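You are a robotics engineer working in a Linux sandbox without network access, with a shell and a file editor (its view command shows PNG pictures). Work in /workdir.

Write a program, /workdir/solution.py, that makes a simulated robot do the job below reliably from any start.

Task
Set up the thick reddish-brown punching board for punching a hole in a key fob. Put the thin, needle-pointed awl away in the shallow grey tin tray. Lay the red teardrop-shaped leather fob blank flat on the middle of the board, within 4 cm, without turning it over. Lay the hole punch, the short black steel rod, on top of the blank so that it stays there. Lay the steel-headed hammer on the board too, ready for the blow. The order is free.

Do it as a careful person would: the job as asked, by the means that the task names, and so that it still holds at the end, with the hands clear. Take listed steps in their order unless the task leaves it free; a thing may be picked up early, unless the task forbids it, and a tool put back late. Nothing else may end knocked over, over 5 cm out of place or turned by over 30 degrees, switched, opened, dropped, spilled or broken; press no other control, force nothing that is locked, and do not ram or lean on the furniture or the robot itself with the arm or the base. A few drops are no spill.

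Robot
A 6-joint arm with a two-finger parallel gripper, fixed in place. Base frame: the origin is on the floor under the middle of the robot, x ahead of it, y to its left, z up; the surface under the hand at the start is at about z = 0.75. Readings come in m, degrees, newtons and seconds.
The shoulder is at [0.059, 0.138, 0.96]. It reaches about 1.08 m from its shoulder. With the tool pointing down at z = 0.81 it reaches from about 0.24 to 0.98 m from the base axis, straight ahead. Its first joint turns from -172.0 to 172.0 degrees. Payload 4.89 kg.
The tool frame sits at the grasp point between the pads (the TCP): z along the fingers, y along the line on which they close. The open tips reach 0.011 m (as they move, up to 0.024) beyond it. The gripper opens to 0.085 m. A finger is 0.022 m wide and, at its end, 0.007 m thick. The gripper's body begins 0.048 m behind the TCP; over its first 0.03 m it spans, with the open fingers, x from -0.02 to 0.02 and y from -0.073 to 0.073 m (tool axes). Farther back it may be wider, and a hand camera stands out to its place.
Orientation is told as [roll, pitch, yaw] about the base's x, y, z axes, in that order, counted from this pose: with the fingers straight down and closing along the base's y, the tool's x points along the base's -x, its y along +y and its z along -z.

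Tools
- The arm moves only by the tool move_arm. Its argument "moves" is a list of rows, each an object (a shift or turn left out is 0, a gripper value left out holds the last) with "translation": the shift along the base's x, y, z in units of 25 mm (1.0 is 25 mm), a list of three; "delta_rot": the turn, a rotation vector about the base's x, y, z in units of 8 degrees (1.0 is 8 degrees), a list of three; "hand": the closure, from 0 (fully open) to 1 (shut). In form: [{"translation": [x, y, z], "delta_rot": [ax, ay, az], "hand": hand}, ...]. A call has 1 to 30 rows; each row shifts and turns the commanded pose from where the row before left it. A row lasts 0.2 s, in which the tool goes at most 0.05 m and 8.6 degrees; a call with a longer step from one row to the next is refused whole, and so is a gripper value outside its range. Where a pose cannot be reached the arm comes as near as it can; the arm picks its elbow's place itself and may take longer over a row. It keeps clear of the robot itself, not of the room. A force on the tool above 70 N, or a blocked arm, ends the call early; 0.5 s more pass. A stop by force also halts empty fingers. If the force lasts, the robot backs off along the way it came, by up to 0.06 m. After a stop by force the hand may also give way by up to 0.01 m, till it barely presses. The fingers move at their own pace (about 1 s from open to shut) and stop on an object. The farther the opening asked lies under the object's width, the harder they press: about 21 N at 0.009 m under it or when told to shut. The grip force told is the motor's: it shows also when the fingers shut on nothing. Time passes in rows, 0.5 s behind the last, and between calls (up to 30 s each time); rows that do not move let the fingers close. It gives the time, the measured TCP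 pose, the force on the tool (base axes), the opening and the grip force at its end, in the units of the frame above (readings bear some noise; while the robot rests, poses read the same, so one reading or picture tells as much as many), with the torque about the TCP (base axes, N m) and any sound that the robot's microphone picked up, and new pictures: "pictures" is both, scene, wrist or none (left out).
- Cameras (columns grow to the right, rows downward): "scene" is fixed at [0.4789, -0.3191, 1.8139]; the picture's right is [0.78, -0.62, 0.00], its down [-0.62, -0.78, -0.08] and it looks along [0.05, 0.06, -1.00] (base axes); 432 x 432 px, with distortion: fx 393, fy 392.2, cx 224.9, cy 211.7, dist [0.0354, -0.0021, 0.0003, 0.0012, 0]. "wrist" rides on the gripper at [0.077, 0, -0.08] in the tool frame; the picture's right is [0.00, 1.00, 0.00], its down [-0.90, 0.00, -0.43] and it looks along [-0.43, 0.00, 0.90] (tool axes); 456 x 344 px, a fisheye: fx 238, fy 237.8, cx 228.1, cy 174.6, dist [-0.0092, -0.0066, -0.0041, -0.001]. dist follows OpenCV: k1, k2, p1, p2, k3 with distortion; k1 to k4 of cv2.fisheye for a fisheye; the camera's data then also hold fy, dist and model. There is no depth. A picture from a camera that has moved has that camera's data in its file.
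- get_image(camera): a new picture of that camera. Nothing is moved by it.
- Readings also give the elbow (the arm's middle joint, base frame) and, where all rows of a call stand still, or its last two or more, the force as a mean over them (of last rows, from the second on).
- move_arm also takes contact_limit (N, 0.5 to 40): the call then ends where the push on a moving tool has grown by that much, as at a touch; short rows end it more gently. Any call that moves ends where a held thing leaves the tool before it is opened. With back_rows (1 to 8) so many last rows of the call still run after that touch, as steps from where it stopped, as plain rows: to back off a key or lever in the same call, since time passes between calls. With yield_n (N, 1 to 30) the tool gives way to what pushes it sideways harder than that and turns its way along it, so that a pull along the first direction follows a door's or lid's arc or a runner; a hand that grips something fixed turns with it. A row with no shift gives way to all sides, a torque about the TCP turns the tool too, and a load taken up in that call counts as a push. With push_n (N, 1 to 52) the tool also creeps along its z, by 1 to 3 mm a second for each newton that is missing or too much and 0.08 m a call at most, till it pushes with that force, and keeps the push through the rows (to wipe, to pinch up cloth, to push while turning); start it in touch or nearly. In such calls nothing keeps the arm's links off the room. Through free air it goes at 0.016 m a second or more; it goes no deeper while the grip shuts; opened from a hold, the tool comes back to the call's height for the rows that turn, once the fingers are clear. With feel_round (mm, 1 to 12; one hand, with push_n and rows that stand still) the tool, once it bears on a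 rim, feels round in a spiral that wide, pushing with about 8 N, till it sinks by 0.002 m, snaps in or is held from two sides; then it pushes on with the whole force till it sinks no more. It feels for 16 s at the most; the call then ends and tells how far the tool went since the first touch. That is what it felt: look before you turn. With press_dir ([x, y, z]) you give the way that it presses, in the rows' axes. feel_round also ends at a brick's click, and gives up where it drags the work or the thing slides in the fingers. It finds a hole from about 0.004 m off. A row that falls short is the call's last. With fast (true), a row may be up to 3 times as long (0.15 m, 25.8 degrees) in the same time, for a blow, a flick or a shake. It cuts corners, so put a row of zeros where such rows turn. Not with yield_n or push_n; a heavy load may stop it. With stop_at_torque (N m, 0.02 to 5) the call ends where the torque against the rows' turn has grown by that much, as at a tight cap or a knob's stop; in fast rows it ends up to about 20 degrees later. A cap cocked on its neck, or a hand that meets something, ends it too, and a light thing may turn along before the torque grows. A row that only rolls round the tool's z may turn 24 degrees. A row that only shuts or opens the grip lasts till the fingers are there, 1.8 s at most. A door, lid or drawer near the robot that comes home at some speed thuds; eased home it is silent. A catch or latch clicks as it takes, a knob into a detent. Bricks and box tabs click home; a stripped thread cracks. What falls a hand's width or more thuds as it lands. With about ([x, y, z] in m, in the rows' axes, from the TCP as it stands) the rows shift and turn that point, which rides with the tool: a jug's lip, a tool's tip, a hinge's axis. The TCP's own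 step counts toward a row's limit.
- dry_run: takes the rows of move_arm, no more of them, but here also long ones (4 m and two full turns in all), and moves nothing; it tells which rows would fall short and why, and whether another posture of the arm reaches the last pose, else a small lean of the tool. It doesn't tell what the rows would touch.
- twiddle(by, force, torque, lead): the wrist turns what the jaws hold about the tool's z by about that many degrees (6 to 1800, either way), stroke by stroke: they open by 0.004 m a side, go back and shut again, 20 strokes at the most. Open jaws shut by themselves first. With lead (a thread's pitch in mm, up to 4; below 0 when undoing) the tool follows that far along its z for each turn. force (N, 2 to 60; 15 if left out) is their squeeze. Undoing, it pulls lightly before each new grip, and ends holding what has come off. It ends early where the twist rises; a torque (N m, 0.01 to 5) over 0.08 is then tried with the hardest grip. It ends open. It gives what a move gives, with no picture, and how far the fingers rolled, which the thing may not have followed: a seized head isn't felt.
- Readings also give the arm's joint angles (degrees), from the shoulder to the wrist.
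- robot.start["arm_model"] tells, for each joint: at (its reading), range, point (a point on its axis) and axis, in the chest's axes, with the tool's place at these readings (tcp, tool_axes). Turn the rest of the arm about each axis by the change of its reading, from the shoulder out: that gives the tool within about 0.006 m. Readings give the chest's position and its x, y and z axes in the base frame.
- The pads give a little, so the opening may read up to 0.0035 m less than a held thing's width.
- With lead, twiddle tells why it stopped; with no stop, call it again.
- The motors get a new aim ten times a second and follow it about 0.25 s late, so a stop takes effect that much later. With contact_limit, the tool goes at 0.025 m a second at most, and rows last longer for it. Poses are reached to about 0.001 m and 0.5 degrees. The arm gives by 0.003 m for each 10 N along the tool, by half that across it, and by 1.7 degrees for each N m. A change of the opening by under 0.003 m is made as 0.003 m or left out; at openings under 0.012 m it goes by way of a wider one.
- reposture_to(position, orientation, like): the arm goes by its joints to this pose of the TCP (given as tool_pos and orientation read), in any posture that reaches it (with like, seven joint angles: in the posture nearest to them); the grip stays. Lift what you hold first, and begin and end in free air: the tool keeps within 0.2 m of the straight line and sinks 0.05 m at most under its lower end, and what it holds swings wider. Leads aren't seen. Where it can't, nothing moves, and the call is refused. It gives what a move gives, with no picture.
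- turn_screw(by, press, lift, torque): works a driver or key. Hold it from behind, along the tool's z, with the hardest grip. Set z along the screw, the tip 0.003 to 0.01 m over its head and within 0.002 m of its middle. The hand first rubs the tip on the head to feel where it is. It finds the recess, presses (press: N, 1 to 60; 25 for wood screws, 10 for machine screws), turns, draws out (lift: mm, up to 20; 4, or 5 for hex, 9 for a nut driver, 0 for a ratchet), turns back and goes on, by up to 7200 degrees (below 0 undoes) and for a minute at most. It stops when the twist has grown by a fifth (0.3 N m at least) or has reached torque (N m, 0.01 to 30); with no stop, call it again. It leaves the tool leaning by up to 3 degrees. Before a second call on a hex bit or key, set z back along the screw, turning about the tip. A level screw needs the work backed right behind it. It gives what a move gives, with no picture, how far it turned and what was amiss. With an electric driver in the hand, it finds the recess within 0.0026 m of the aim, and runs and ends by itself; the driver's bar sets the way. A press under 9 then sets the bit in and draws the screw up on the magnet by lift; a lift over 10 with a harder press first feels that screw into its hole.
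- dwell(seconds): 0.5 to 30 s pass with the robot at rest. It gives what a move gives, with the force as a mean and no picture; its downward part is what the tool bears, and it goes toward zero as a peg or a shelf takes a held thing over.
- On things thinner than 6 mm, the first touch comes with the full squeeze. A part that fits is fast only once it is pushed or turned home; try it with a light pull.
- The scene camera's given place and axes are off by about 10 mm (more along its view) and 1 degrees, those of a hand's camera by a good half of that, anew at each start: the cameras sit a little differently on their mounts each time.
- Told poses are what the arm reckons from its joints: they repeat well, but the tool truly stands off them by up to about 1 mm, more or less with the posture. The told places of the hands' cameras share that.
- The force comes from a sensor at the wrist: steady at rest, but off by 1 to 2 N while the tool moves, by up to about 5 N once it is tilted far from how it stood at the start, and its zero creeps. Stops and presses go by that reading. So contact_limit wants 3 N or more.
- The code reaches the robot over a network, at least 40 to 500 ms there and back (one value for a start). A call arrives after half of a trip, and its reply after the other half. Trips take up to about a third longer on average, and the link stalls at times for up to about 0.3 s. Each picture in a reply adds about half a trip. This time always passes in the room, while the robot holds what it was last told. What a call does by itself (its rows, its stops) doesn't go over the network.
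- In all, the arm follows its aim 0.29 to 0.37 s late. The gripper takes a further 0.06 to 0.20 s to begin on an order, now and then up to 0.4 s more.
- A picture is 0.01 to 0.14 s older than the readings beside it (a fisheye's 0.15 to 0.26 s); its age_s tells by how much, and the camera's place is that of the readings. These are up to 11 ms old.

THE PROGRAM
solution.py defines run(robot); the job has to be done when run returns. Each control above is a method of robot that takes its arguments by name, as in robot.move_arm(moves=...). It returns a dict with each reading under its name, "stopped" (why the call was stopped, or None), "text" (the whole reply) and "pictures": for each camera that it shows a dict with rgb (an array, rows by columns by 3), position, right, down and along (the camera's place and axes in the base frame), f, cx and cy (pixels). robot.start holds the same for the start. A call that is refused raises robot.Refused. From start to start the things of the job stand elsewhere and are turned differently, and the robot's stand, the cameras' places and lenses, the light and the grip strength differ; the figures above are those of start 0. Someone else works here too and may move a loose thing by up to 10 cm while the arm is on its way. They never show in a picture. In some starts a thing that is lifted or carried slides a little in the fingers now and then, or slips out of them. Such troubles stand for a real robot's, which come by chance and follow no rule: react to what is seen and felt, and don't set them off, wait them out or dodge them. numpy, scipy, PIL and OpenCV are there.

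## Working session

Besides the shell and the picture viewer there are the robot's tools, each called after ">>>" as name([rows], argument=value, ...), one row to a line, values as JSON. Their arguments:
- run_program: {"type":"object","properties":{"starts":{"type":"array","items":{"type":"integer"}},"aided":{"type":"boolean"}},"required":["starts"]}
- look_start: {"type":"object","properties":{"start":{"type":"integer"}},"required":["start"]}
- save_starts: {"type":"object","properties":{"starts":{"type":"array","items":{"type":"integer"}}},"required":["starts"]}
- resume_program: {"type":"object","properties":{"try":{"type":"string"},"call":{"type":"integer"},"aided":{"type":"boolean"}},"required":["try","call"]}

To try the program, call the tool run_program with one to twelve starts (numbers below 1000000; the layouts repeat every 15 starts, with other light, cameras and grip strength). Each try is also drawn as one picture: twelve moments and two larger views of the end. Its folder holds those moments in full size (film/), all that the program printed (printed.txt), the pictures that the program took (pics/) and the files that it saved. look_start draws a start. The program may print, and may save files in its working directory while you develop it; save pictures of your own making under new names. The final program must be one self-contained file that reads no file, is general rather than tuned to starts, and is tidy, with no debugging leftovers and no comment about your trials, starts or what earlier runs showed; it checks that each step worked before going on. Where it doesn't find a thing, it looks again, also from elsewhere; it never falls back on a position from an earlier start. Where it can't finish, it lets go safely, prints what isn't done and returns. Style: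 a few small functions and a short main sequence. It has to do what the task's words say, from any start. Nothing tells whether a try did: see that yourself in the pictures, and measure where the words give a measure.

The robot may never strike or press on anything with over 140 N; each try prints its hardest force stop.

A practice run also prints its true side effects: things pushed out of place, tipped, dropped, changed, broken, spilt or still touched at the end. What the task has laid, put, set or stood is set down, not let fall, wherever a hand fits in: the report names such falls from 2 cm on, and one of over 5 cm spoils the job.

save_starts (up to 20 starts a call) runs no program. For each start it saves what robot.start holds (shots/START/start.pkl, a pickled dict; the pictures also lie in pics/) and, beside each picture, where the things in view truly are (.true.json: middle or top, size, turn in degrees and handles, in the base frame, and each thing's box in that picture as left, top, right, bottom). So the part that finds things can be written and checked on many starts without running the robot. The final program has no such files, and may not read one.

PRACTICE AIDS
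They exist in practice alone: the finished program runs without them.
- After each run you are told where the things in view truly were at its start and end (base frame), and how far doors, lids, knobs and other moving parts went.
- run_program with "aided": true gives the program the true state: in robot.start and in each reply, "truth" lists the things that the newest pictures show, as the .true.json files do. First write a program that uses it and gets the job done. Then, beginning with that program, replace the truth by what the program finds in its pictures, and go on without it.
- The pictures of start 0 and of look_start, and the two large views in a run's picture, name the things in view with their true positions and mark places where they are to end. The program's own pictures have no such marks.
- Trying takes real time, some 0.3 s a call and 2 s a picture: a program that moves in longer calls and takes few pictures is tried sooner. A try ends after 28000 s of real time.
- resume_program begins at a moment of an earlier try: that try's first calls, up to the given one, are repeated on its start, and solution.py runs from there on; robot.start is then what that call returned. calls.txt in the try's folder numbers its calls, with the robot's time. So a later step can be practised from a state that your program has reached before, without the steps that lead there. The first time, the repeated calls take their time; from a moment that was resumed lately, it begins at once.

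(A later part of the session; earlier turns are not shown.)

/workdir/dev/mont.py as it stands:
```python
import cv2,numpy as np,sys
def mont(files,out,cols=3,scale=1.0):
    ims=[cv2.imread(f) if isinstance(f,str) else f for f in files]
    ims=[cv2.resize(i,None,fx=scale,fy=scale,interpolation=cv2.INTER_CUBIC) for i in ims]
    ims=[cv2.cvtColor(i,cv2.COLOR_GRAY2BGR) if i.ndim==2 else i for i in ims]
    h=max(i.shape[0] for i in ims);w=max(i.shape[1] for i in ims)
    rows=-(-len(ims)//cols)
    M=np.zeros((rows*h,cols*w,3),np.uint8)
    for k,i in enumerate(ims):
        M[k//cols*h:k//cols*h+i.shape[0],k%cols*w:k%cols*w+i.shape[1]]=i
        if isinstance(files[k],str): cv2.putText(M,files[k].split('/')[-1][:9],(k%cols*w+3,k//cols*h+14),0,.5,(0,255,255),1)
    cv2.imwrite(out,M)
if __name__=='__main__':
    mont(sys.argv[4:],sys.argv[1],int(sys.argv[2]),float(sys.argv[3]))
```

View /workdir/dev/v.png

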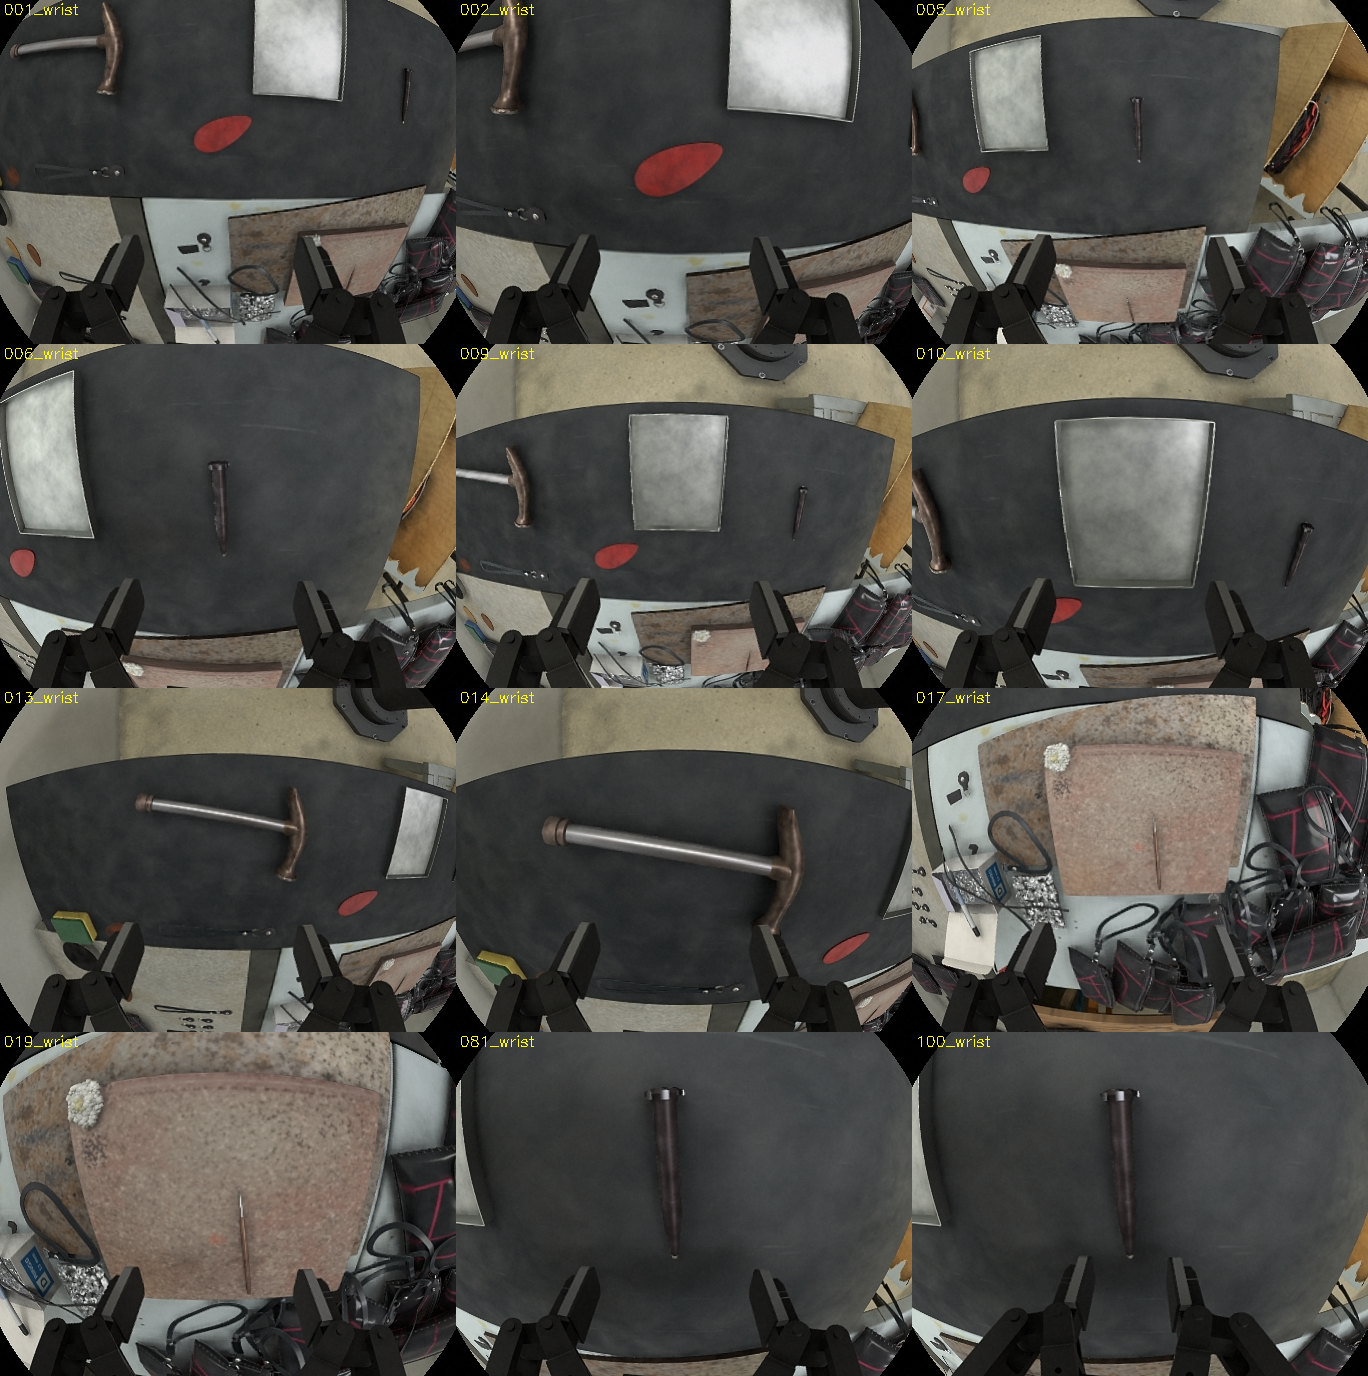

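```bash
cd /workdir; cat > dev/geo.py <<'E'
import cv2,numpy as np,json
def load(p):
    d=json.load(open(p[:-4]+'.json'))
    d={k:(np.array(v) if isinstance(v,list) else v) for k,v in d.items()}
    d['rgb']=cv2.imread(p)[:,:,::-1].copy()
    return d
def project(pic,P):
    q=(P-pic['position'])@np.array([pic['right'],pic['down'],pic['along']]).T
    r=np.hypot(q[...,0],q[...,1])+1e-9
    k=pic['dist']
    if pic['model']=='fisheye':
        t=np.arctan2(r,q[...,2]); s=t*(1+k[0]*t**2+k[1]*t**4+k[2]*t**6+k[3]*t**8)/r
        x,y=q[...,0]*s,q[...,1]*s
    else:
        a,b=q[...,0]/q[...,2],q[...,1]/q[...,2];r2=a*a+b*b;s=1+k[0]*r2+k[1]*r2**2+k[4]*r2**3
        x=a*s+2*k[2]*a*b+k[3]*(r2+2*a*a);y=b*s+k[2]*(r2+2*b*b)+2*k[3]*a*b
    return pic['f']*x+pic['cx'],pic['fy']*y+pic['cy']
def ortho(pic,c,half,z,res):
    n=int(round(half/res));g=np.arange(-n,n+1)*res
    X,Y=np.meshgrid(c[0]+g,c[1]+g,indexing='ij')
    u,v=project(pic,np.dstack([X,Y,X*0+z]))
    return cv2.remap(pic['rgb'],u.astype('f4'),v.astype('f4'),cv2.INTER_CUBIC)
E
cat > dev/t1.py <<'E'
import sys;sys.path.insert(0,'dev')
from geo import *;from mont import mont
R='runs/002_start2/pics/'
out=[]
for f,c,h,z,res in [('002',(.636,-.458),.075,.753,.00025),('081',(.553,-.152),.075,.756,.00025),('014',(.485,-.717),.15,.765,.0005),('019',(.924,-.189),.15,.776,.0005)]:
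    o=ortho(load(R+f+'_wrist.png'),c,h,z,res)[:,:,::-1].copy()
    o=(255*(o/255.)**.7).astype('u1')
    st=int(round(.01/res))
    for i in range(300%st,601,st):
        for j in range(300%st,601,st): cv2.circle(o,(i,j),1 if (i,j)!=(300,300) else 3,(0,255,0),-1)
    out.append(o)
mont(out,'dev/v.png',2)
E
python3 dev/t1.py
```

```text
(no output)
```

View /workdir/dev/v.png

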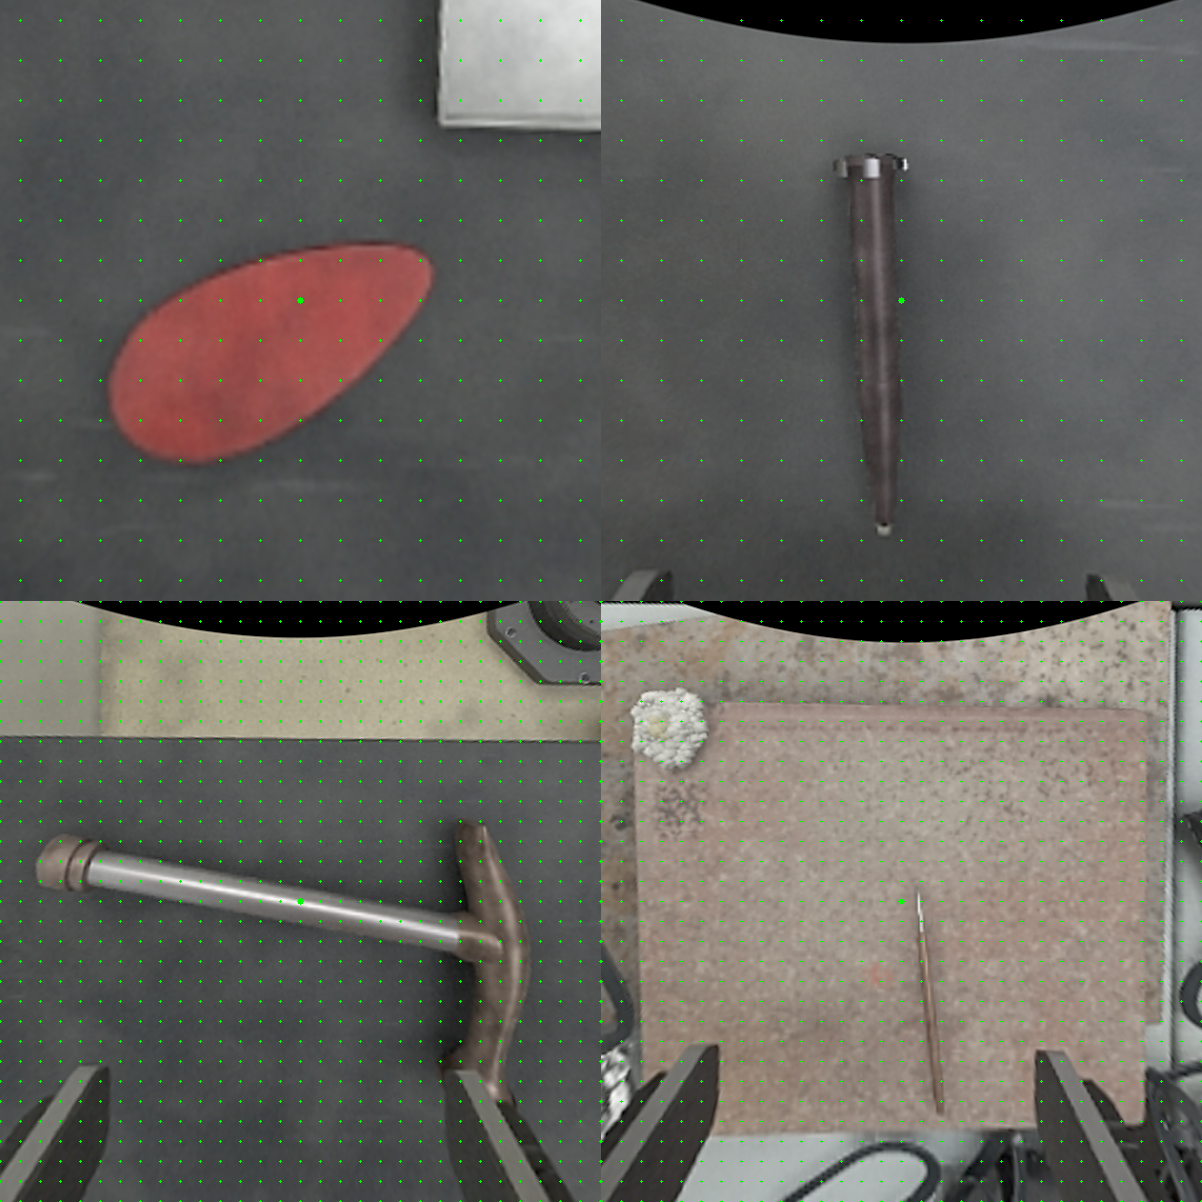

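```bash
cd /workdir; cat > solution.py <<'E'
import numpy as np
from scipy.spatial.transform import Rotation as Rot

def unit(a): return np.array([np.cos(np.radians(a)), np.sin(np.radians(a))])
def wrap(a, p=360): return (a + p / 2) % p - p / 2
def tip(w): return np.interp(w, [.009, .017, .025, .034, .042, .051, .059, .085], [.0239, .0239, .0236, .0228, .0217, .0204, .0186, .0104])

class Arm:
    def __init__(s, robot):
        s.r = robot; s.last = robot.start; s.hand = 0.0; s.yaw = 0; s.T = {}; s.note(robot.start)
    def note(s, r):
        for t in r.get('truth', []):
            if t['name'] == 'tin tray' and 'top' not in t: continue
            s.T[t['name']] = t
    @property
    def pos(s): return np.array(s.last['tool_pos'])
    def attitude(s, pos, yaw):
        d = pos[:2] - [.06, 0]; rho = np.sqrt(d @ d - .136 ** 2)
        for lean in np.radians(np.arange(0, 40, .5)):
            if np.hypot(rho - .1 * np.cos(lean) - .242 * np.sin(lean), pos[2] - .96 + .242 * np.cos(lean) - .1 * np.sin(lean)) < .80: break
        az = np.arctan2(d[1], d[0]) - np.arctan2(.136, rho)
        return Rot.from_rotvec(lean * np.array([np.sin(az), -np.cos(az), 0])) * Rot.from_euler('z', yaw, degrees=True)
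    def go(s, pos, yaw=None, step=0.04, still=0, **kw):
        pos = np.array(pos, float); yaw = s.yaw if yaw is None else yaw
        p0 = s.pos; q = Rot.from_euler('xyz', s.last['orientation'], degrees=True)
        n = max(1, int(np.ceil(max(np.linalg.norm(pos - p0) / step, abs(yaw - s.yaw) / 6.5))))
        rows = []
        for i in range(1, n + 1):
            q2 = s.attitude(p0 + (pos - p0) * i / n, s.yaw + (yaw - s.yaw) * i / n)
            rows.append(dict(translation=list((pos - p0) / n / .025), delta_rot=list((q2 * q.inv()).as_rotvec(degrees=True) / 8), hand=s.hand)); q = q2
        rows += [dict(hand=s.hand)] * still
        pics = kw.pop('pictures', 'none')
        for i in range(0, len(rows), 30):
            s.last = s.r.move_arm(moves=rows[i:i + 30], pictures=pics if i + 30 >= len(rows) else 'none', **kw)
            if s.last['stopped']: break
        s.yaw = yaw + wrap(s.last['orientation'][2] - yaw) if not s.last['stopped'] else s.yaw + wrap(s.last['orientation'][2] - s.yaw)
        s.note(s.last); s.log('go', np.round(pos, 4), round(yaw))
        return s.last['stopped']
    def log(s, *a):
        L = s.last
        print(L['clock'], *a, '->', L['tool_pos'], L['orientation'], 'F', L['contact_force'], 'T', L['wrist_torque'], 'w', L['gripper_width'], L['grip_force'], (L['stopped'] or '')[:90], {k: v for k, v in L.items() if 'sound' in k or 'hear' in k})
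    def grip(s, w, **kw):
        s.hand = float(np.clip(1 - w / .085, 0, 1))
        s.last = s.r.move_arm(moves=[dict(hand=s.hand)], **kw); s.note(s.last); s.log('grip', w)
    def where(s, name):
        t = s.T[name]; c = np.array(t.get('centre', t.get('top')))[:2]; y = t['yaw']
        if name == 'cobbler hammer': return c + .010 * unit(y - 90), y + 180
        return c, y + {'scratch awl': 90, 'hole punch': 90, 'tin tray': 90}.get(name, 0)

SPEC = {'scratch awl': (0, .005, .022), 'key fob blank': (-.012, .044, .056), 'cobbler hammer': (.06, .019, .04), 'hole punch': (-.005, .012, .03)}

def look(a, name, z=.90):
    c, h = a.where(name)
    a.grip(.085) if a.last['grip_force'] < 3 else None
    a.go([*a.pos[:2], max(a.pos[2], .87)])
    a.go([*c, z], 0, still=2, pictures='wrist')

def transfer(a, name, z0, goal, heading, z1, period):
    off, width, gap = SPEC[name]
    look(a, name)
    c, h = a.where(name)
    opts = [(h + k, heading + m) for k in range(-540, 541, 180) for m in range(-540, 541, 180) if (k - m) % period == 0]
    y0, y1 = min(opts, key=lambda o: max(abs(o[0] + 30), abs(o[1] + 30)) + .1 * abs(o[0] - o[1]))
    g = c + off * unit(h)
    g1 = goal + off * unit(h + y1 - y0)
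    a.hand = 1 - gap / .085
    a.go([*g, z0 + .07], y0, still=2, pictures='wrist')
    print('truth', a.T[name])
    a.go([*g, z0 + tip(gap) + .008])
    a.go([*g, z0 + tip(gap) - .006], step=.002, contact_limit=3)
    floor = a.pos[2] - tip(a.last['gripper_width']); print('floor', floor)
    zg = floor + tip(width) + .0006
    a.go([*g, zg])
    a.grip(0)
    a.go([*g, zg + .02], step=.01, still=2, pictures='wrist')
    print('truth', a.T[name])
    a.go([*g, .85], step=.02)
    a.go([*g1, .85], y1, step=.025, still=2, pictures='wrist')
    print('truth', a.T[name])
    a.go([*g1, z1 + zg - floor + .012], step=.02)
    a.go([*g1, z1 + zg - floor - .006], step=.002, contact_limit=8 if 'hammer' in name else 3)
    a.grip(width + .012)
    a.go([*g1, .87], step=.02)
    a.grip(.085)
    a.go([*(goal), .90], 0, still=2, pictures='wrist')
    print('truth', a.T[name], 'goal', goal, heading)

def run(robot):
    a = Arm(robot)
    look(a, 'punching board')
    b, _ = a.where('punching board')
    t, th = a.where('tin tray')
    transfer(a, 'scratch awl', .776, t, th, .751, 180)
    transfer(a, 'key fob blank', .75, b + [.005, 0], 90, .776, 180)
    transfer(a, 'cobbler hammer', .75, b + [-.053, 0], 92, .776, 360)
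    c, h = a.where('key fob blank')
    transfer(a, 'hole punch', .75, c + .010 * unit(h), h, .7795, 360)
    a.last = robot.dwell(seconds=3)
    a.go(a.pos, pictures='both')
    for k in SPEC: print(a.T[k])
E
```

```text
(no output)
```

>>> run_program(starts=[2], aided=true)

```text
start 2: the program ran to its end; ended at 168 s after 73 calls; force stops 0; side effects: none; picture: runs/003_start2/film.png
truly, at the start (base frame, m): scratch awl middle [0.96, -0.168, 0.778], turned -83.0 degrees; tin tray top [0.493, -0.352, 0.75], turned -90.0 degrees; key fob blank middle [0.636, -0.458, 0.752], turned 117.0 degrees; punching board middle [0.924, -0.189, 0.767], turned -90.0 degrees; hole punch middle [0.553, -0.152, 0.756], turned -90.0 degrees; cobbler hammer middle [0.485, -0.717, 0.765], turned -100.0 degrees; tin tray middle [0.493, -0.352, 0.757], turned -90.0 degrees; wax lump middle [0.825, -0.301, 0.78], turned -90.0 degrees; steel plate middle [0.858, -0.24, 0.754], turned -90.0 degrees
truly, at the end (base frame, m): scratch awl middle [0.493, -0.352, 0.754], turned -90.0 degrees; tin tray top [0.493, -0.352, 0.75], turned -90.0 degrees; key fob blank middle [0.928, -0.189, 0.777], turned 90.0 degrees; punching board middle [0.924, -0.189, 0.767], turned -90.0 degrees; hole punch middle [0.927, -0.179, 0.785], turned -3.0 degrees; cobbler hammer middle [0.881, -0.189, 0.791], turned -88.0 degrees; steel plate middle [0.858, -0.24, 0.754], turned -90.0 degrees; wax lump middle [0.825, -0.301, 0.78], turned -90.0 degrees; wrist strap middle [1.107, -0.149, 0.765]; strap end middle [1.136, -0.171, 0.797], turned to -1.6 degrees (shut -70.0, open 70.0); pouch mouth middle [1.122, -0.076, 0.811], turned to -0.0 degrees (shut 0.0, open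 26.0); wrist strap middle [1.115, -0.227, 0.758]; wrist strap middle [1.078, -0.021, 0.793]; wrist strap middle [1.129, -0.139, 0.764]; pouch with a bare ring middle [1.121, -0.077, 0.795], turned 12.0 degrees; wrist strap middle [0.986, 0.033, 0.779]
truly, parts that move: strap end turns from -70 (shut) to 70 (open) degrees: -1.5 at the start, -2.1 to 0 on the way, -1.6 at the end; pouch mouth turns from 0 (shut) to 26 (open) degrees: -0 at the start, -0 to -0 on the way, -0 at the end; zip slider slides from 0 (shut) to 109 (open) mm: -0 at the start, -0 to -0 on the way, -0 at the end; strap end turns from -70 (shut) to 70 (open) degrees: -1.6 at the start, -1.6 to -1.6 on the way, -1.6 at the end; strap end turns from -70 (shut) to 70 (open) degrees: -1 at the start, -1 to -1 on the way, -1 at the end; pouch mouth turns from 0 (shut) to 26 (open) degrees: -0 at the start, -0 to -0 on the way, -0 at the end; pouch mouth turns from 0 (shut) to 26 (open) degrees: -0 at the start, -0 to -0 on the way, -0 at the end; zip slider slides from 0 (shut) to 122 (open) mm: 0 at the start, 0 to 0 on the way, 0 at the end
.1517, 0.795] [0.3, 0.3, 0.0] F [-0.2, -0.3, -1.3] T [0.03, -0.03, -0.04] w 0.0107 37.5  {}
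truth {'name': 'hole punch', 'centre': [0.553, -0.152, 0.777], 'size': [0.017, 0.015, 0.095], 'yaw': -96.0, 'tilt': 87, 'foot_top_z': [0.764, 0.79]}
143.5 go [ 0.548 -0.152  0.85 ] 0 -> [0.5478, -0.1522, 0.8502] [-0.2, -0.2, 0.0] F [-0.3, 0.2, -1.4] T [-0.05, -0.04, 0.0] w 0.0107 37.9  {}
148.2 go [ 0.928 -0.184  0.85 ] 90 -> [0.9285, -0.1841, 0.8495] [0.1, -0.1, 89.9] F [-0.1, -0.7, -0.9] T [0.04, -0.04, -0.02] w 0.0107 37.6  {}
truth {'name': 'hole punch', 'centre': [0.928, -0.179, 0.832], 'size': [0.017, 0.015, 0.095], 'yaw': -5.0, 'tilt': 88, 'foot_top_z': [0.819, 0.844]}
149.8 go [ 0.928 -0.184  0.816] 90 -> [0.928, -0.1841, 0.8164] [0.1, -0.1, 89.9] F [-0.3, -0.3, -0.8] T [-0.01, -0.06, 0.01] w 0.0107 37.7  {}
152.8 go [ 0.928 -0.184  0.798] 90 -> [0.9277, -0.184, 0.8027] [0.1, -0.1, 89.9] F [0.5, -0.4, -0.1] T [0.01, 0.02, 0.0] w 0.0107 38.2 stopped in row 10: the force on the tool changed by as much as was asked; the commanded po {}
154.4 grip 0.024 -> [0.9277, -0.184, 0.8027] [0.1, -0.1, 89.9] F [0.4, -0.4, 0.1] T [0.02, 0.05, -0.01] w 0.0235 0.1  {}
156.2 go [ 0.928 -0.184  0.87 ] 90 -> [0.9285, -0.184, 0.87] [-0.3, 0.3, 89.9] F [0.2, -0.4, -0.7] T [0.04, 0.0, 0.01] w 0.0235 0.1  {}
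158.3 grip 0.085 -> [0.9284, -0.184, 0.8699] [-0.3, 0.3, 89.9] F [0.4, -0.5, -0.6] T [0.05, 0.03, 0.01] w 0.0853 0.1  {}
162.6 go [ 0.928 -0.179  0.9  ] 0 -> [0.9286, -0.1782, 0.9009] [-0.1, 0.0, 0.2] F [-0.1, -0.4, -0.9] T [0.02, -0.03, -0.01] w 0.0853 0.0  {}
truth {'name': 'hole punch', 'centre': [0.927, -0.179, 0.785], 'size': [0.017, 0.015, 0.095], 'yaw': -3.0, 'tilt': 88, 'foot_top_z': [0.773, 0.797]} goal [ 0.928 -0.179] 90.0
167.9 go [ 0.9286 -0.1782  0.9009] 0 -> [0.9286, -0.1782, 0.9009] [-0.1, 0.0, 0.2] F [-0.1, -0.1, -0.6] T [-0.02, -0.02, -0.01] w 0.0853 0.1  {}
{'name': 'scratch awl', 'centre': [0.493, -0.352, 0.754], 'size': [0.006, 0.005, 0.119], 'yaw': -90.0, 'tilt': 90, 'foot_top_z': [0.751, 0.756]}
{'name': 'key fob blank', 'centre': [0.928, -0.189, 0.777], 'size': [0.09, 0.044, 0.004], 'yaw': 90.0, 'tilt': 0, 'foot_top_z': [0.776, 0.779]}
{'name': 'cobbler hammer', 'centre': [0.881, -0.189, 0.791], 'size': [0.251, 0.137, 0.038], 'yaw': -88.0, 'tilt': 2, 'foot_top_z': [0.767, 0.814], 'handles': [[0.872, -0.21, 0.79]]}
{'name': 'hole punch', 'centre': [0.927, -0.179, 0.785], 'size': [0.017, 0.015, 0.095], 'yaw': -3.0, 'tilt': 88, 'foot_top_z': [0.773, 0.797]}
```

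```bash
cd /workdir; cut -c1-200 runs/003_start2/printed.txt | head -75
```

```text
1.1 grip 0.085 -> [0.5011, -0.2871, 0.9895] [0.0, 0.0, 0.1] F [-0.1, 0.0, 0.1] T [-0.02, -0.02, 0.0] w 0.0853 0.1  {}
2.3 go [ 0.5011 -0.2871  0.9895] 0 -> [0.5011, -0.2871, 0.9895] [0.0, 0.0, 0.1] F [0.2, 0.0, 0.3] T [-0.01, 0.03, -0.01] w 0.0853 0.1  {}
6.2 go [ 0.924 -0.189  0.9  ] 0 -> [0.9241, -0.1888, 0.8993] [0.0, 0.1, 0.1] F [-0.3, -0.4, 0.2] T [0.05, -0.07, 0.0] w 0.0853 0.0  {}
7.7 grip 0.085 -> [0.924, -0.189, 0.8995] [0.0, 0.0, 0.1] F [-0.5, -0.4, -0.2] T [0.04, -0.1, 0.01] w 0.0853 0.2  {}
8.9 go [ 0.924  -0.189   0.8995] 0 -> [0.924, -0.189, 0.8994] [0.0, 0.0, 0.1] F [-0.3, -0.3, 0.0] T [0.03, -0.06, 0.0] w 0.0853 0.1  {}
10.8 go [ 0.96  -0.168  0.9  ] 0 -> [0.96, -0.1677, 0.9004] [-1.9, -5.6, -0.2] F [-0.2, -0.2, -0.2] T [0.01, -0.03, -0.03] w 0.0853 0.0  {}
12.8 go [ 0.96  -0.168  0.846] 7 -> [0.9598, -0.1678, 0.8459] [-1.7, -3.6, 7.0] F [0.1, -0.1, 0.5] T [0.01, 0.01, -0.01] w 0.0225 0.2  {}
truth {'name': 'scratch awl', 'centre': [0.96, -0.168, 0.778], 'size': [0.006, 0.005, 0.119], 'yaw': -83.0, 'tilt': 90, 'foot_top_z': [0.776, 0.781]}
14.2 go [ 0.96   -0.168   0.8077] 7 -> [0.9598, -0.1683, 0.8073] [-1.1, -2.6, 7.0] F [0.4, 0.0, 0.6] T [-0.01, 0.05, 0.02] w 0.0225 0.0  {}
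16.6 go [ 0.96   -0.168   0.7937] 7 -> [0.9601, -0.1687, 0.7998] [-1.0, -2.1, 6.9] F [0.6, 0.3, 1.2] T [-0.05, 0.04, 0.02] w 0.0225 0.0 stopped in row 7: the force on the tool changed by as much as wa
floor 0.77610625
17.8 go [ 0.96   -0.168   0.8006] 7 -> [0.9599, -0.1677, 0.8] [-1.0, -2.1, 7.0] F [0.2, 0.2, 0.5] T [-0.04, 0.03, 0.01] w 0.0225 0.1  {}
19.7 grip 0 -> [0.9599, -0.1677, 0.8002] [-1.5, -2.1, 7.0] F [0.0, -0.4, 0.3] T [0.05, 0.02, 0.01] w 0.0061 35.5  {}
21.7 go [ 0.96   -0.168   0.8206] 7 -> [0.9601, -0.1679, 0.8206] [-1.2, -2.6, 7.0] F [0.2, 0.3, -0.3] T [-0.04, -0.01, 0.01] w 0.0061 36.6  {}
truth {'name': 'scratch awl', 'centre': [0.961, -0.169, 0.8], 'size': [0.006, 0.005, 0.119], 'yaw': -83.0, 'tilt': 89, 'foot_top_z': [0.797, 0.803]}
23.4 go [ 0.96  -0.168  0.85 ] 7 -> [0.9599, -0.1681, 0.8501] [-1.4, -3.7, 7.1] F [-0.1, -0.2, 0.0] T [0.01, -0.02, -0.01] w 0.0061 36.2  {}
29.0 go [ 0.493 -0.352  0.85 ] 0 -> [0.4936, -0.3529, 0.8502] [0.0, 0.2, 0.2] F [0.4, 0.1, 0.2] T [-0.04, 0.05, 0.0] w 0.0061 36.0  {}
truth {'name': 'scratch awl', 'centre': [0.493, -0.353, 0.829], 'size': [0.006, 0.005, 0.119], 'yaw': -90.0, 'tilt': 92, 'foot_top_z': [0.824, 0.834]}
31.1 go [ 0.493  -0.352   0.7875] 0 -> [0.493, -0.3519, 0.7878] [-0.4, -0.2, 0.2] F [-0.2, -0.8, 0.4] T [0.11, -0.02, 0.01] w 0.0061 35.7  {}
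33.9 go [ 0.493  -0.352   0.7695] 0 -> [0.4932, -0.3521, 0.775] [0.1, -0.2, 0.2] F [0.7, -0.4, 0.6] T [0.02, 0.06, 0.0] w 0.0061 35.8 stopped in row 10: the force on the tool changed by as much as was
35.6 grip 0.017 -> [0.4932, -0.3521, 0.775] [0.1, -0.2, 0.2] F [-0.1, 0.3, 0.6] T [-0.07, -0.04, 0.02] w 0.0168 0.0  {}
37.6 go [ 0.493 -0.352  0.87 ] 0 -> [0.4932, -0.3519, 0.8698] [0.1, 0.2, 0.2] F [-0.1, -0.3, -0.5] T [0.04, -0.01, -0.02] w 0.0168 0.1  {}
39.9 grip 0.085 -> [0.4932, -0.352, 0.8698] [0.1, 0.3, 0.2] F [0.1, -0.2, -0.3] T [0.02, 0.0, -0.01] w 0.0853 0.1  {}
41.5 go [ 0.493 -0.352  0.9  ] 0 -> [0.4928, -0.3518, 0.8997] [0.0, -0.2, -0.1] F [0.3, -0.4, -0.7] T [0.03, 0.04, 0.0] w 0.0853 0.1  {}
truth {'name': 'scratch awl', 'centre': [0.493, -0.352, 0.754], 'size': [0.006, 0.005, 0.119], 'yaw': -90.0, 'tilt': 90, 'foot_top_z': [0.751, 0.756]} goal [ 0.493 -0.352] 0.0
43.0 grip 0.085 -> [0.4928, -0.3518, 0.8997] [0.0, -0.2, -0.1] F [0.2, -0.4, -0.6] T [0.04, 0.03, 0.0] w 0.0853 0.1  {}
44.3 go [ 0.4928 -0.3518  0.8997] 0 -> [0.4928, -0.3518, 0.8997] [0.0, -0.2, -0.1] F [0.2, -0.5, -0.6] T [0.05, 0.03, 0.0] w 0.0853 0.1  {}
46.7 go [ 0.636 -0.458  0.9  ] 0 -> [0.6364, -0.4584, 0.9001] [0.0, 0.3, -0.1] F [-0.1, 0.1, 0.1] T [-0.04, -0.01, 0.0] w 0.0853 0.1  {}
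50.4 go [ 0.6414 -0.4687  0.82  ] -63 -> [0.6414, -0.4681, 0.8209] [-0.2, 0.1, -62.8] F [-0.4, -0.2, 0.3] T [0.01, -0.03, -0.01] w 0.0561 0.0  {}
truth {'name': 'key fob blank', 'centre': [0.636, -0.458, 0.752], 'size': [0.09, 0.044, 0.004], 'yaw': 117.0, 'tilt': 0, 'foot_top_z': [0.75, 0.753]}
52.0 go [ 0.6414 -0.4687  0.7773] -63 -> [0.6415, -0.4691, 0.7768] [0.2, -0.1, -62.8] F [-0.4, 0.0, 0.0] T [-0.02, -0.04, 0.0] w 0.0561 0.0  {}
54.2 go [ 0.6414 -0.4687  0.7633] -63 -> [0.6412, -0.4687, 0.7693] [0.2, -0.1, -62.8] F [0.5, 0.0, 1.2] T [-0.05, 0.05, 0.01] w 0.0561 0.8 stopped in row 6: the force on the tool changed by as much as
floor 0.7500475
55.4 go [ 0.6414 -0.4687  0.7721] -63 -> [0.6413, -0.4687, 0.7722] [-0.3, 0.1, -62.8] F [0.6, 0.0, -0.2] T [-0.01, 0.08, -0.01] w 0.0561 0.0  {}
57.7 grip 0 -> [0.6413, -0.4688, 0.7727] [-0.2, 0.1, -62.8] F [0.5, 0.4, 0.4] T [-0.07, 0.06, 0.0] w 0.0437 35.9  {}
59.6 go [ 0.6414 -0.4687  0.7921] -63 -> [0.6411, -0.4681, 0.7913] [-0.2, 0.1, -62.8] F [0.0, -0.2, -0.6] T [0.03, -0.01, -0.02] w 0.0437 35.6  {}
truth {'name': 'key fob blank', 'centre': [0.635, -0.458, 0.77], 'size': [0.09, 0.044, 0.004], 'yaw': 117.0, 'tilt': 0, 'foot_top_z': [0.769, 0.772]}
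61.4 go [ 0.6414 -0.4687  0.85  ] -63 -> [0.6415, -0.4692, 0.8506] [0.2, -0.1, -62.8] F [0.1, -0.2, 0.0] T [0.01, -0.01, -0.03] w 0.0437 35.6  {}
66.1 go [ 0.929 -0.201  0.85 ] -90 -> [0.93, -0.2003, 0.8508] [0.0, 0.1, -90.1] F [-0.4, -0.5, 0.1] T [0.05, -0.05, -0.01] w 0.0437 35.4  {}
truth {'name': 'key fob blank', 'centre': [0.93, -0.188, 0.83], 'size': [0.09, 0.044, 0.004], 'yaw': 90.0, 'tilt': 0, 'foot_top_z': [0.828, 0.832]}
67.9 go [ 0.929 -0.201  0.81 ] -90 -> [0.9292, -0.2, 0.8093] [-0.1, 0.1, -90.1] F [0.3, 0.0, 0.5] T [-0.03, 0.05, 0.02] w 0.0437 35.1  {}
70.6 go [ 0.929 -0.201  0.792] -90 -> [0.9284, -0.2011, 0.7986] [-0.1, 0.1, -90.1] F [0.4, -0.2, 1.1] T [0.0, 0.02, -0.02] w 0.0437 35.5 stopped in row 9: the force on the tool changed by as much as w
72.2 grip 0.055999999999999994 -> [0.9284, -0.2011, 0.7986] [-0.1, 0.1, -90.1] F [0.2, -0.5, 0.1] T [0.03, 0.02, 0.0] w 0.0565 0.1  {}
74.1 go [ 0.929 -0.201  0.87 ] -90 -> [0.9297, -0.2008, 0.8699] [-0.1, -0.4, -90.1] F [-0.1, -0.2, 0.1] T [0.0, -0.01, 0.01] w 0.0565 0.1  {}
75.9 grip 0.085 -> [0.9297, -0.2008, 0.8699] [-0.1, -0.4, -90.1] F [-0.1, -0.2, 0.3] T [0.0, -0.02, -0.01] w 0.0853 0.0  {}
80.2 go [ 0.929 -0.189  0.9  ] 0 -> [0.9297, -0.1901, 0.9006] [0.4, 0.0, 0.0] F [-0.2, -0.5, 0.1] T [0.04, -0.04, 0.0] w 0.0853 0.2  {}
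truth {'name': 'key fob blank', 'centre': [0.928, -0.189, 0.778], 'size': [0.09, 0.044, 0.004], 'yaw': 90.0, 'tilt': 0, 'foot_top_z': [0.776, 0.779]} goal [ 0.929 -0.189] 90
81.6 grip 0.085 -> [0.9297, -0.1901, 0.9006] [0.4, 0.0, 0.0] F [-0.1, -0.2, 0.2] T [0.02, -0.01, 0.01] w 0.0853 0.1  {}
83.1 go [ 0.9297 -0.1901  0.9006] 0 -> [0.9295, -0.1901, 0.9009] [-0.4, -0.4, 0.0] F [0.0, -0.1, 0.2] T [0.01, 0.01, -0.02] w 0.0853 0.0  {}
88.1 go [ 0.4752 -0.7153  0.9   ] 0 -> [0.4759, -0.7153, 0.8989] [0.2, 0.1, 0.0] F [0.3, -0.1, -0.1] T [-0.01, 0.03, -0.01] w 0.0853 0.0  {}
93.0 go [ 0.4856 -0.6562  0.82  ] -100 -> [0.4857, -0.6564, 0.8207] [-0.3, 0.1, -99.7] F [-0.3, -0.4, 0.2] T [0.05, -0.06, 0.01] w 0.0399 0.0  {}
truth {'name': 'cobbler hammer', 'centre': [0.485, -0.717, 0.765], 'size': [0.251, 0.137, 0.038], 'yaw': -100.0, 'tilt': 2, 'foot_top_z': [0.742, 0.788], 'handles': [[0.472, -0.736, 0.764]]}
94.6 go [ 0.4856 -0.6562  0.78  ] -100 -> [0.4859, -0.6562, 0.7798] [0.0, -0.1, -100.0] F [0.4, 0.1, 0.2] T [-0.02, 0.03, 0.0] w 0.0399 0.0  {}
96.8 go [ 0.4856 -0.6562  0.766 ] -100 -> [0.4858, -0.6562, 0.772] [0.0, -0.1, -100.0] F [-0.4, -0.4, 0.8] T [0.04, -0.07, 0.03] w 0.0399 0.0 stopped in row 6: the force on the tool changed by as much
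floor 0.75001125
98.0 go [ 0.4856 -0.6562  0.7744] -100 -> [0.4858, -0.6562, 0.774] [0.0, -0.1, -100.0] F [-0.2, 0.3, 0.2] T [-0.06, -0.04, 0.0] w 0.0399 0.1  {}
99.9 grip 0 -> [0.4858, -0.6562, 0.774] [0.0, -0.1, -100.0] F [-0.3, -0.1, 0.0] T [0.1, -0.16, 0.03] w 0.0172 37.7  {}
101.9 go [ 0.4856 -0.6562  0.7944] -100 -> [0.4849, -0.6561, 0.7945] [0.3, 0.2, -100.0] F [0.1, -0.3, -4.1] T [-0.04, 0.04, -0.03] w 0.0168 37.8  {}
truth {'name': 'cobbler hammer', 'centre': [0.484, -0.717, 0.785], 'size': [0.251, 0.137, 0.038], 'yaw': -100.0, 'tilt': 3, 'foot_top_z': [0.761, 0.81], 'handles': [[0.471, -0.735, 0.785]]}
103.7 go [ 0.4856 -0.6562  0.85  ] -100 -> [0.4852, -0.6561, 0.8497] [-0.2, 0.1, -100.0] F [-0.2, -0.6, -4.4] T [0.01, -0.02, -0.01] w 0.0168 37.7  {}
110.6 go [ 0.8689 -0.129   0.85  ] -88 -> [0.8686, -0.1296, 0.85] [0.3, -0.1, -88.3] F [-0.3, -0.6, -3.6] T [0.01, -0.04, 0.0] w 0.0168 37.9  {}
truth {'name': 'cobbler hammer', 'centre': [0.88, -0.189, 0.841], 'size': [0.251, 0.137, 0.038], 'yaw': -88.0, 'tilt': 3, 'foot_top_z': [0.817, 0.865], 'handles': [[0.871, -0.21, 0.84]]}
112.2 go [ 0.8689 -0.129   0.8124] -88 -> [0.8693, -0.1292, 0.8125] [-0.2, -0.2, -87.8] F [0.0, 0.1, -3.0] T [-0.1, 0.02, -0.01] w 0.0168 37.7  {}
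115.2 go [ 0.8689 -0.129   0.7944] -88 -> [0.8694, -0.1294, 0.7998] [-0.1, 0.2, -87.8] F [0.1, 0.0, -1.4] T [-0.16, -0.01, 0.02] w 0.0168 38.3 stopped in row 10: the force on the tool changed by as mu
116.6 grip 0.031 -> [0.8694, -0.1294, 0.7999] [-0.1, 0.2, -87.8] F [0.4, -0.1, 0.2] T [-0.01, 0.04, 0.01] w 0.0313 0.1  {}
118.5 go [ 0.8689 -0.129   0.87  ] -88 -> [0.8694, -0.1289, 0.8695] [0.1, 0.1, -88.1] F [0.1, -0.2, -0.5] T [0.01, 0.01, -0.02] w 0.0313 0.0  {}
120.5 grip 0.085 -> [0.8695, -0.129, 0.8693] [0.1, 0.1, -88.1] F [0.0, 0.1, -0.3] T [-0.04, -0.01, -0.03] w 0.0853 0.0  {}
124.8 go [ 0.871 -0.189  0.9  ] 0 -> [0.8708, -0.1889, 0.9009] [-0.1, -0.3, 0.1] F [-0.3, -0.2, -0.6] T [-0.01, -0.05, 0.0] w 0.0853 0.1  {}
truth {'name': 'cobbler hammer', 'centre': [0.881, -0.189, 0.791], 'size': [0.251, 0.137, 0.038], 'yaw': -88.0, 'tilt': 2, 'foot_top_z': [0.767, 0.814], 'handles': [[0.872, -0.21, 0.79]]} goal [ 0.871
126.2 grip 0.085 -> [0.8708, -0.1888, 0.9008] [-0.1, -0.3, 0.1] F [-0.1, -0.1, -0.9] T [-0.03, -0.02, 0.0] w 0.0853 0.1  {}
127.5 go [ 0.8708 -0.1888  0.9008] 0 -> [0.8708, -0.1888, 0.9008] [-0.1, 0.3, 0.1] F [-0.2, 0.1, -0.4] T [-0.02, -0.03, -0.02] w 0.0853 0.0  {}
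130.5 go [ 0.553 -0.152  0.9  ] 0 -> [0.5527, -0.1517, 0.8999] [0.4, -0.3, 0.1] F [0.4, -0.3, -0.1] T [0.03, 0.05, 0.0] w 0.0853 0.1  {}
132.8 go [ 0.548 -0.152  0.82 ] 0 -> [0.5478, -0.1526, 0.8198] [-0.1, 0.4, 0.0] F [0.1, -0.4, -0.2] T [0.03, 0.01, -0.02] w 0.0304 0.0  {}
truth {'name': 'hole punch', 'centre': [0.553, -0.152, 0.756], 'size': [0.017, 0.015, 0.095], 'yaw': -90.0, 'tilt': 88, 'foot_top_z': [0.744, 0.768]}
134.2 go [ 0.548  -0.152   0.7812] 0 -> [0.548, -0.1517, 0.7812] [-0.1, -0.1, 0.0] F [0.3, -0.4, 0.0] T [0.04, 0.01, -0.01] w 0.0304 0.0  {}
```

View /workdir/runs/003_start2/film.png

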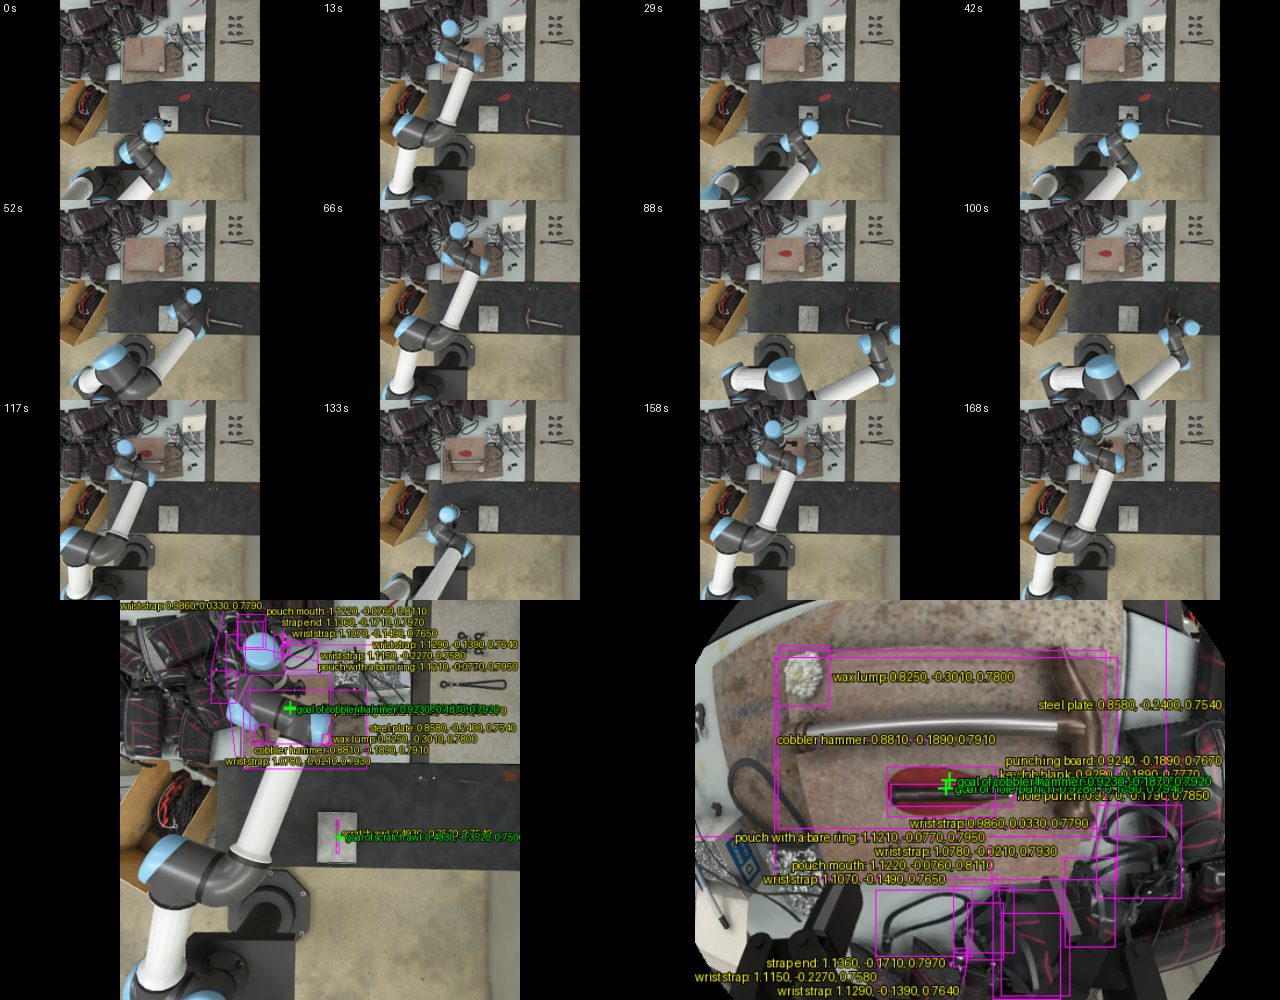

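```bash
cd /workdir; python3 dev/mont.py dev/v.png 4 0.8 $(ls runs/003_start2/pics/*wrist.png | tail -n +3 | head -20)
```

```text
(no output)
```

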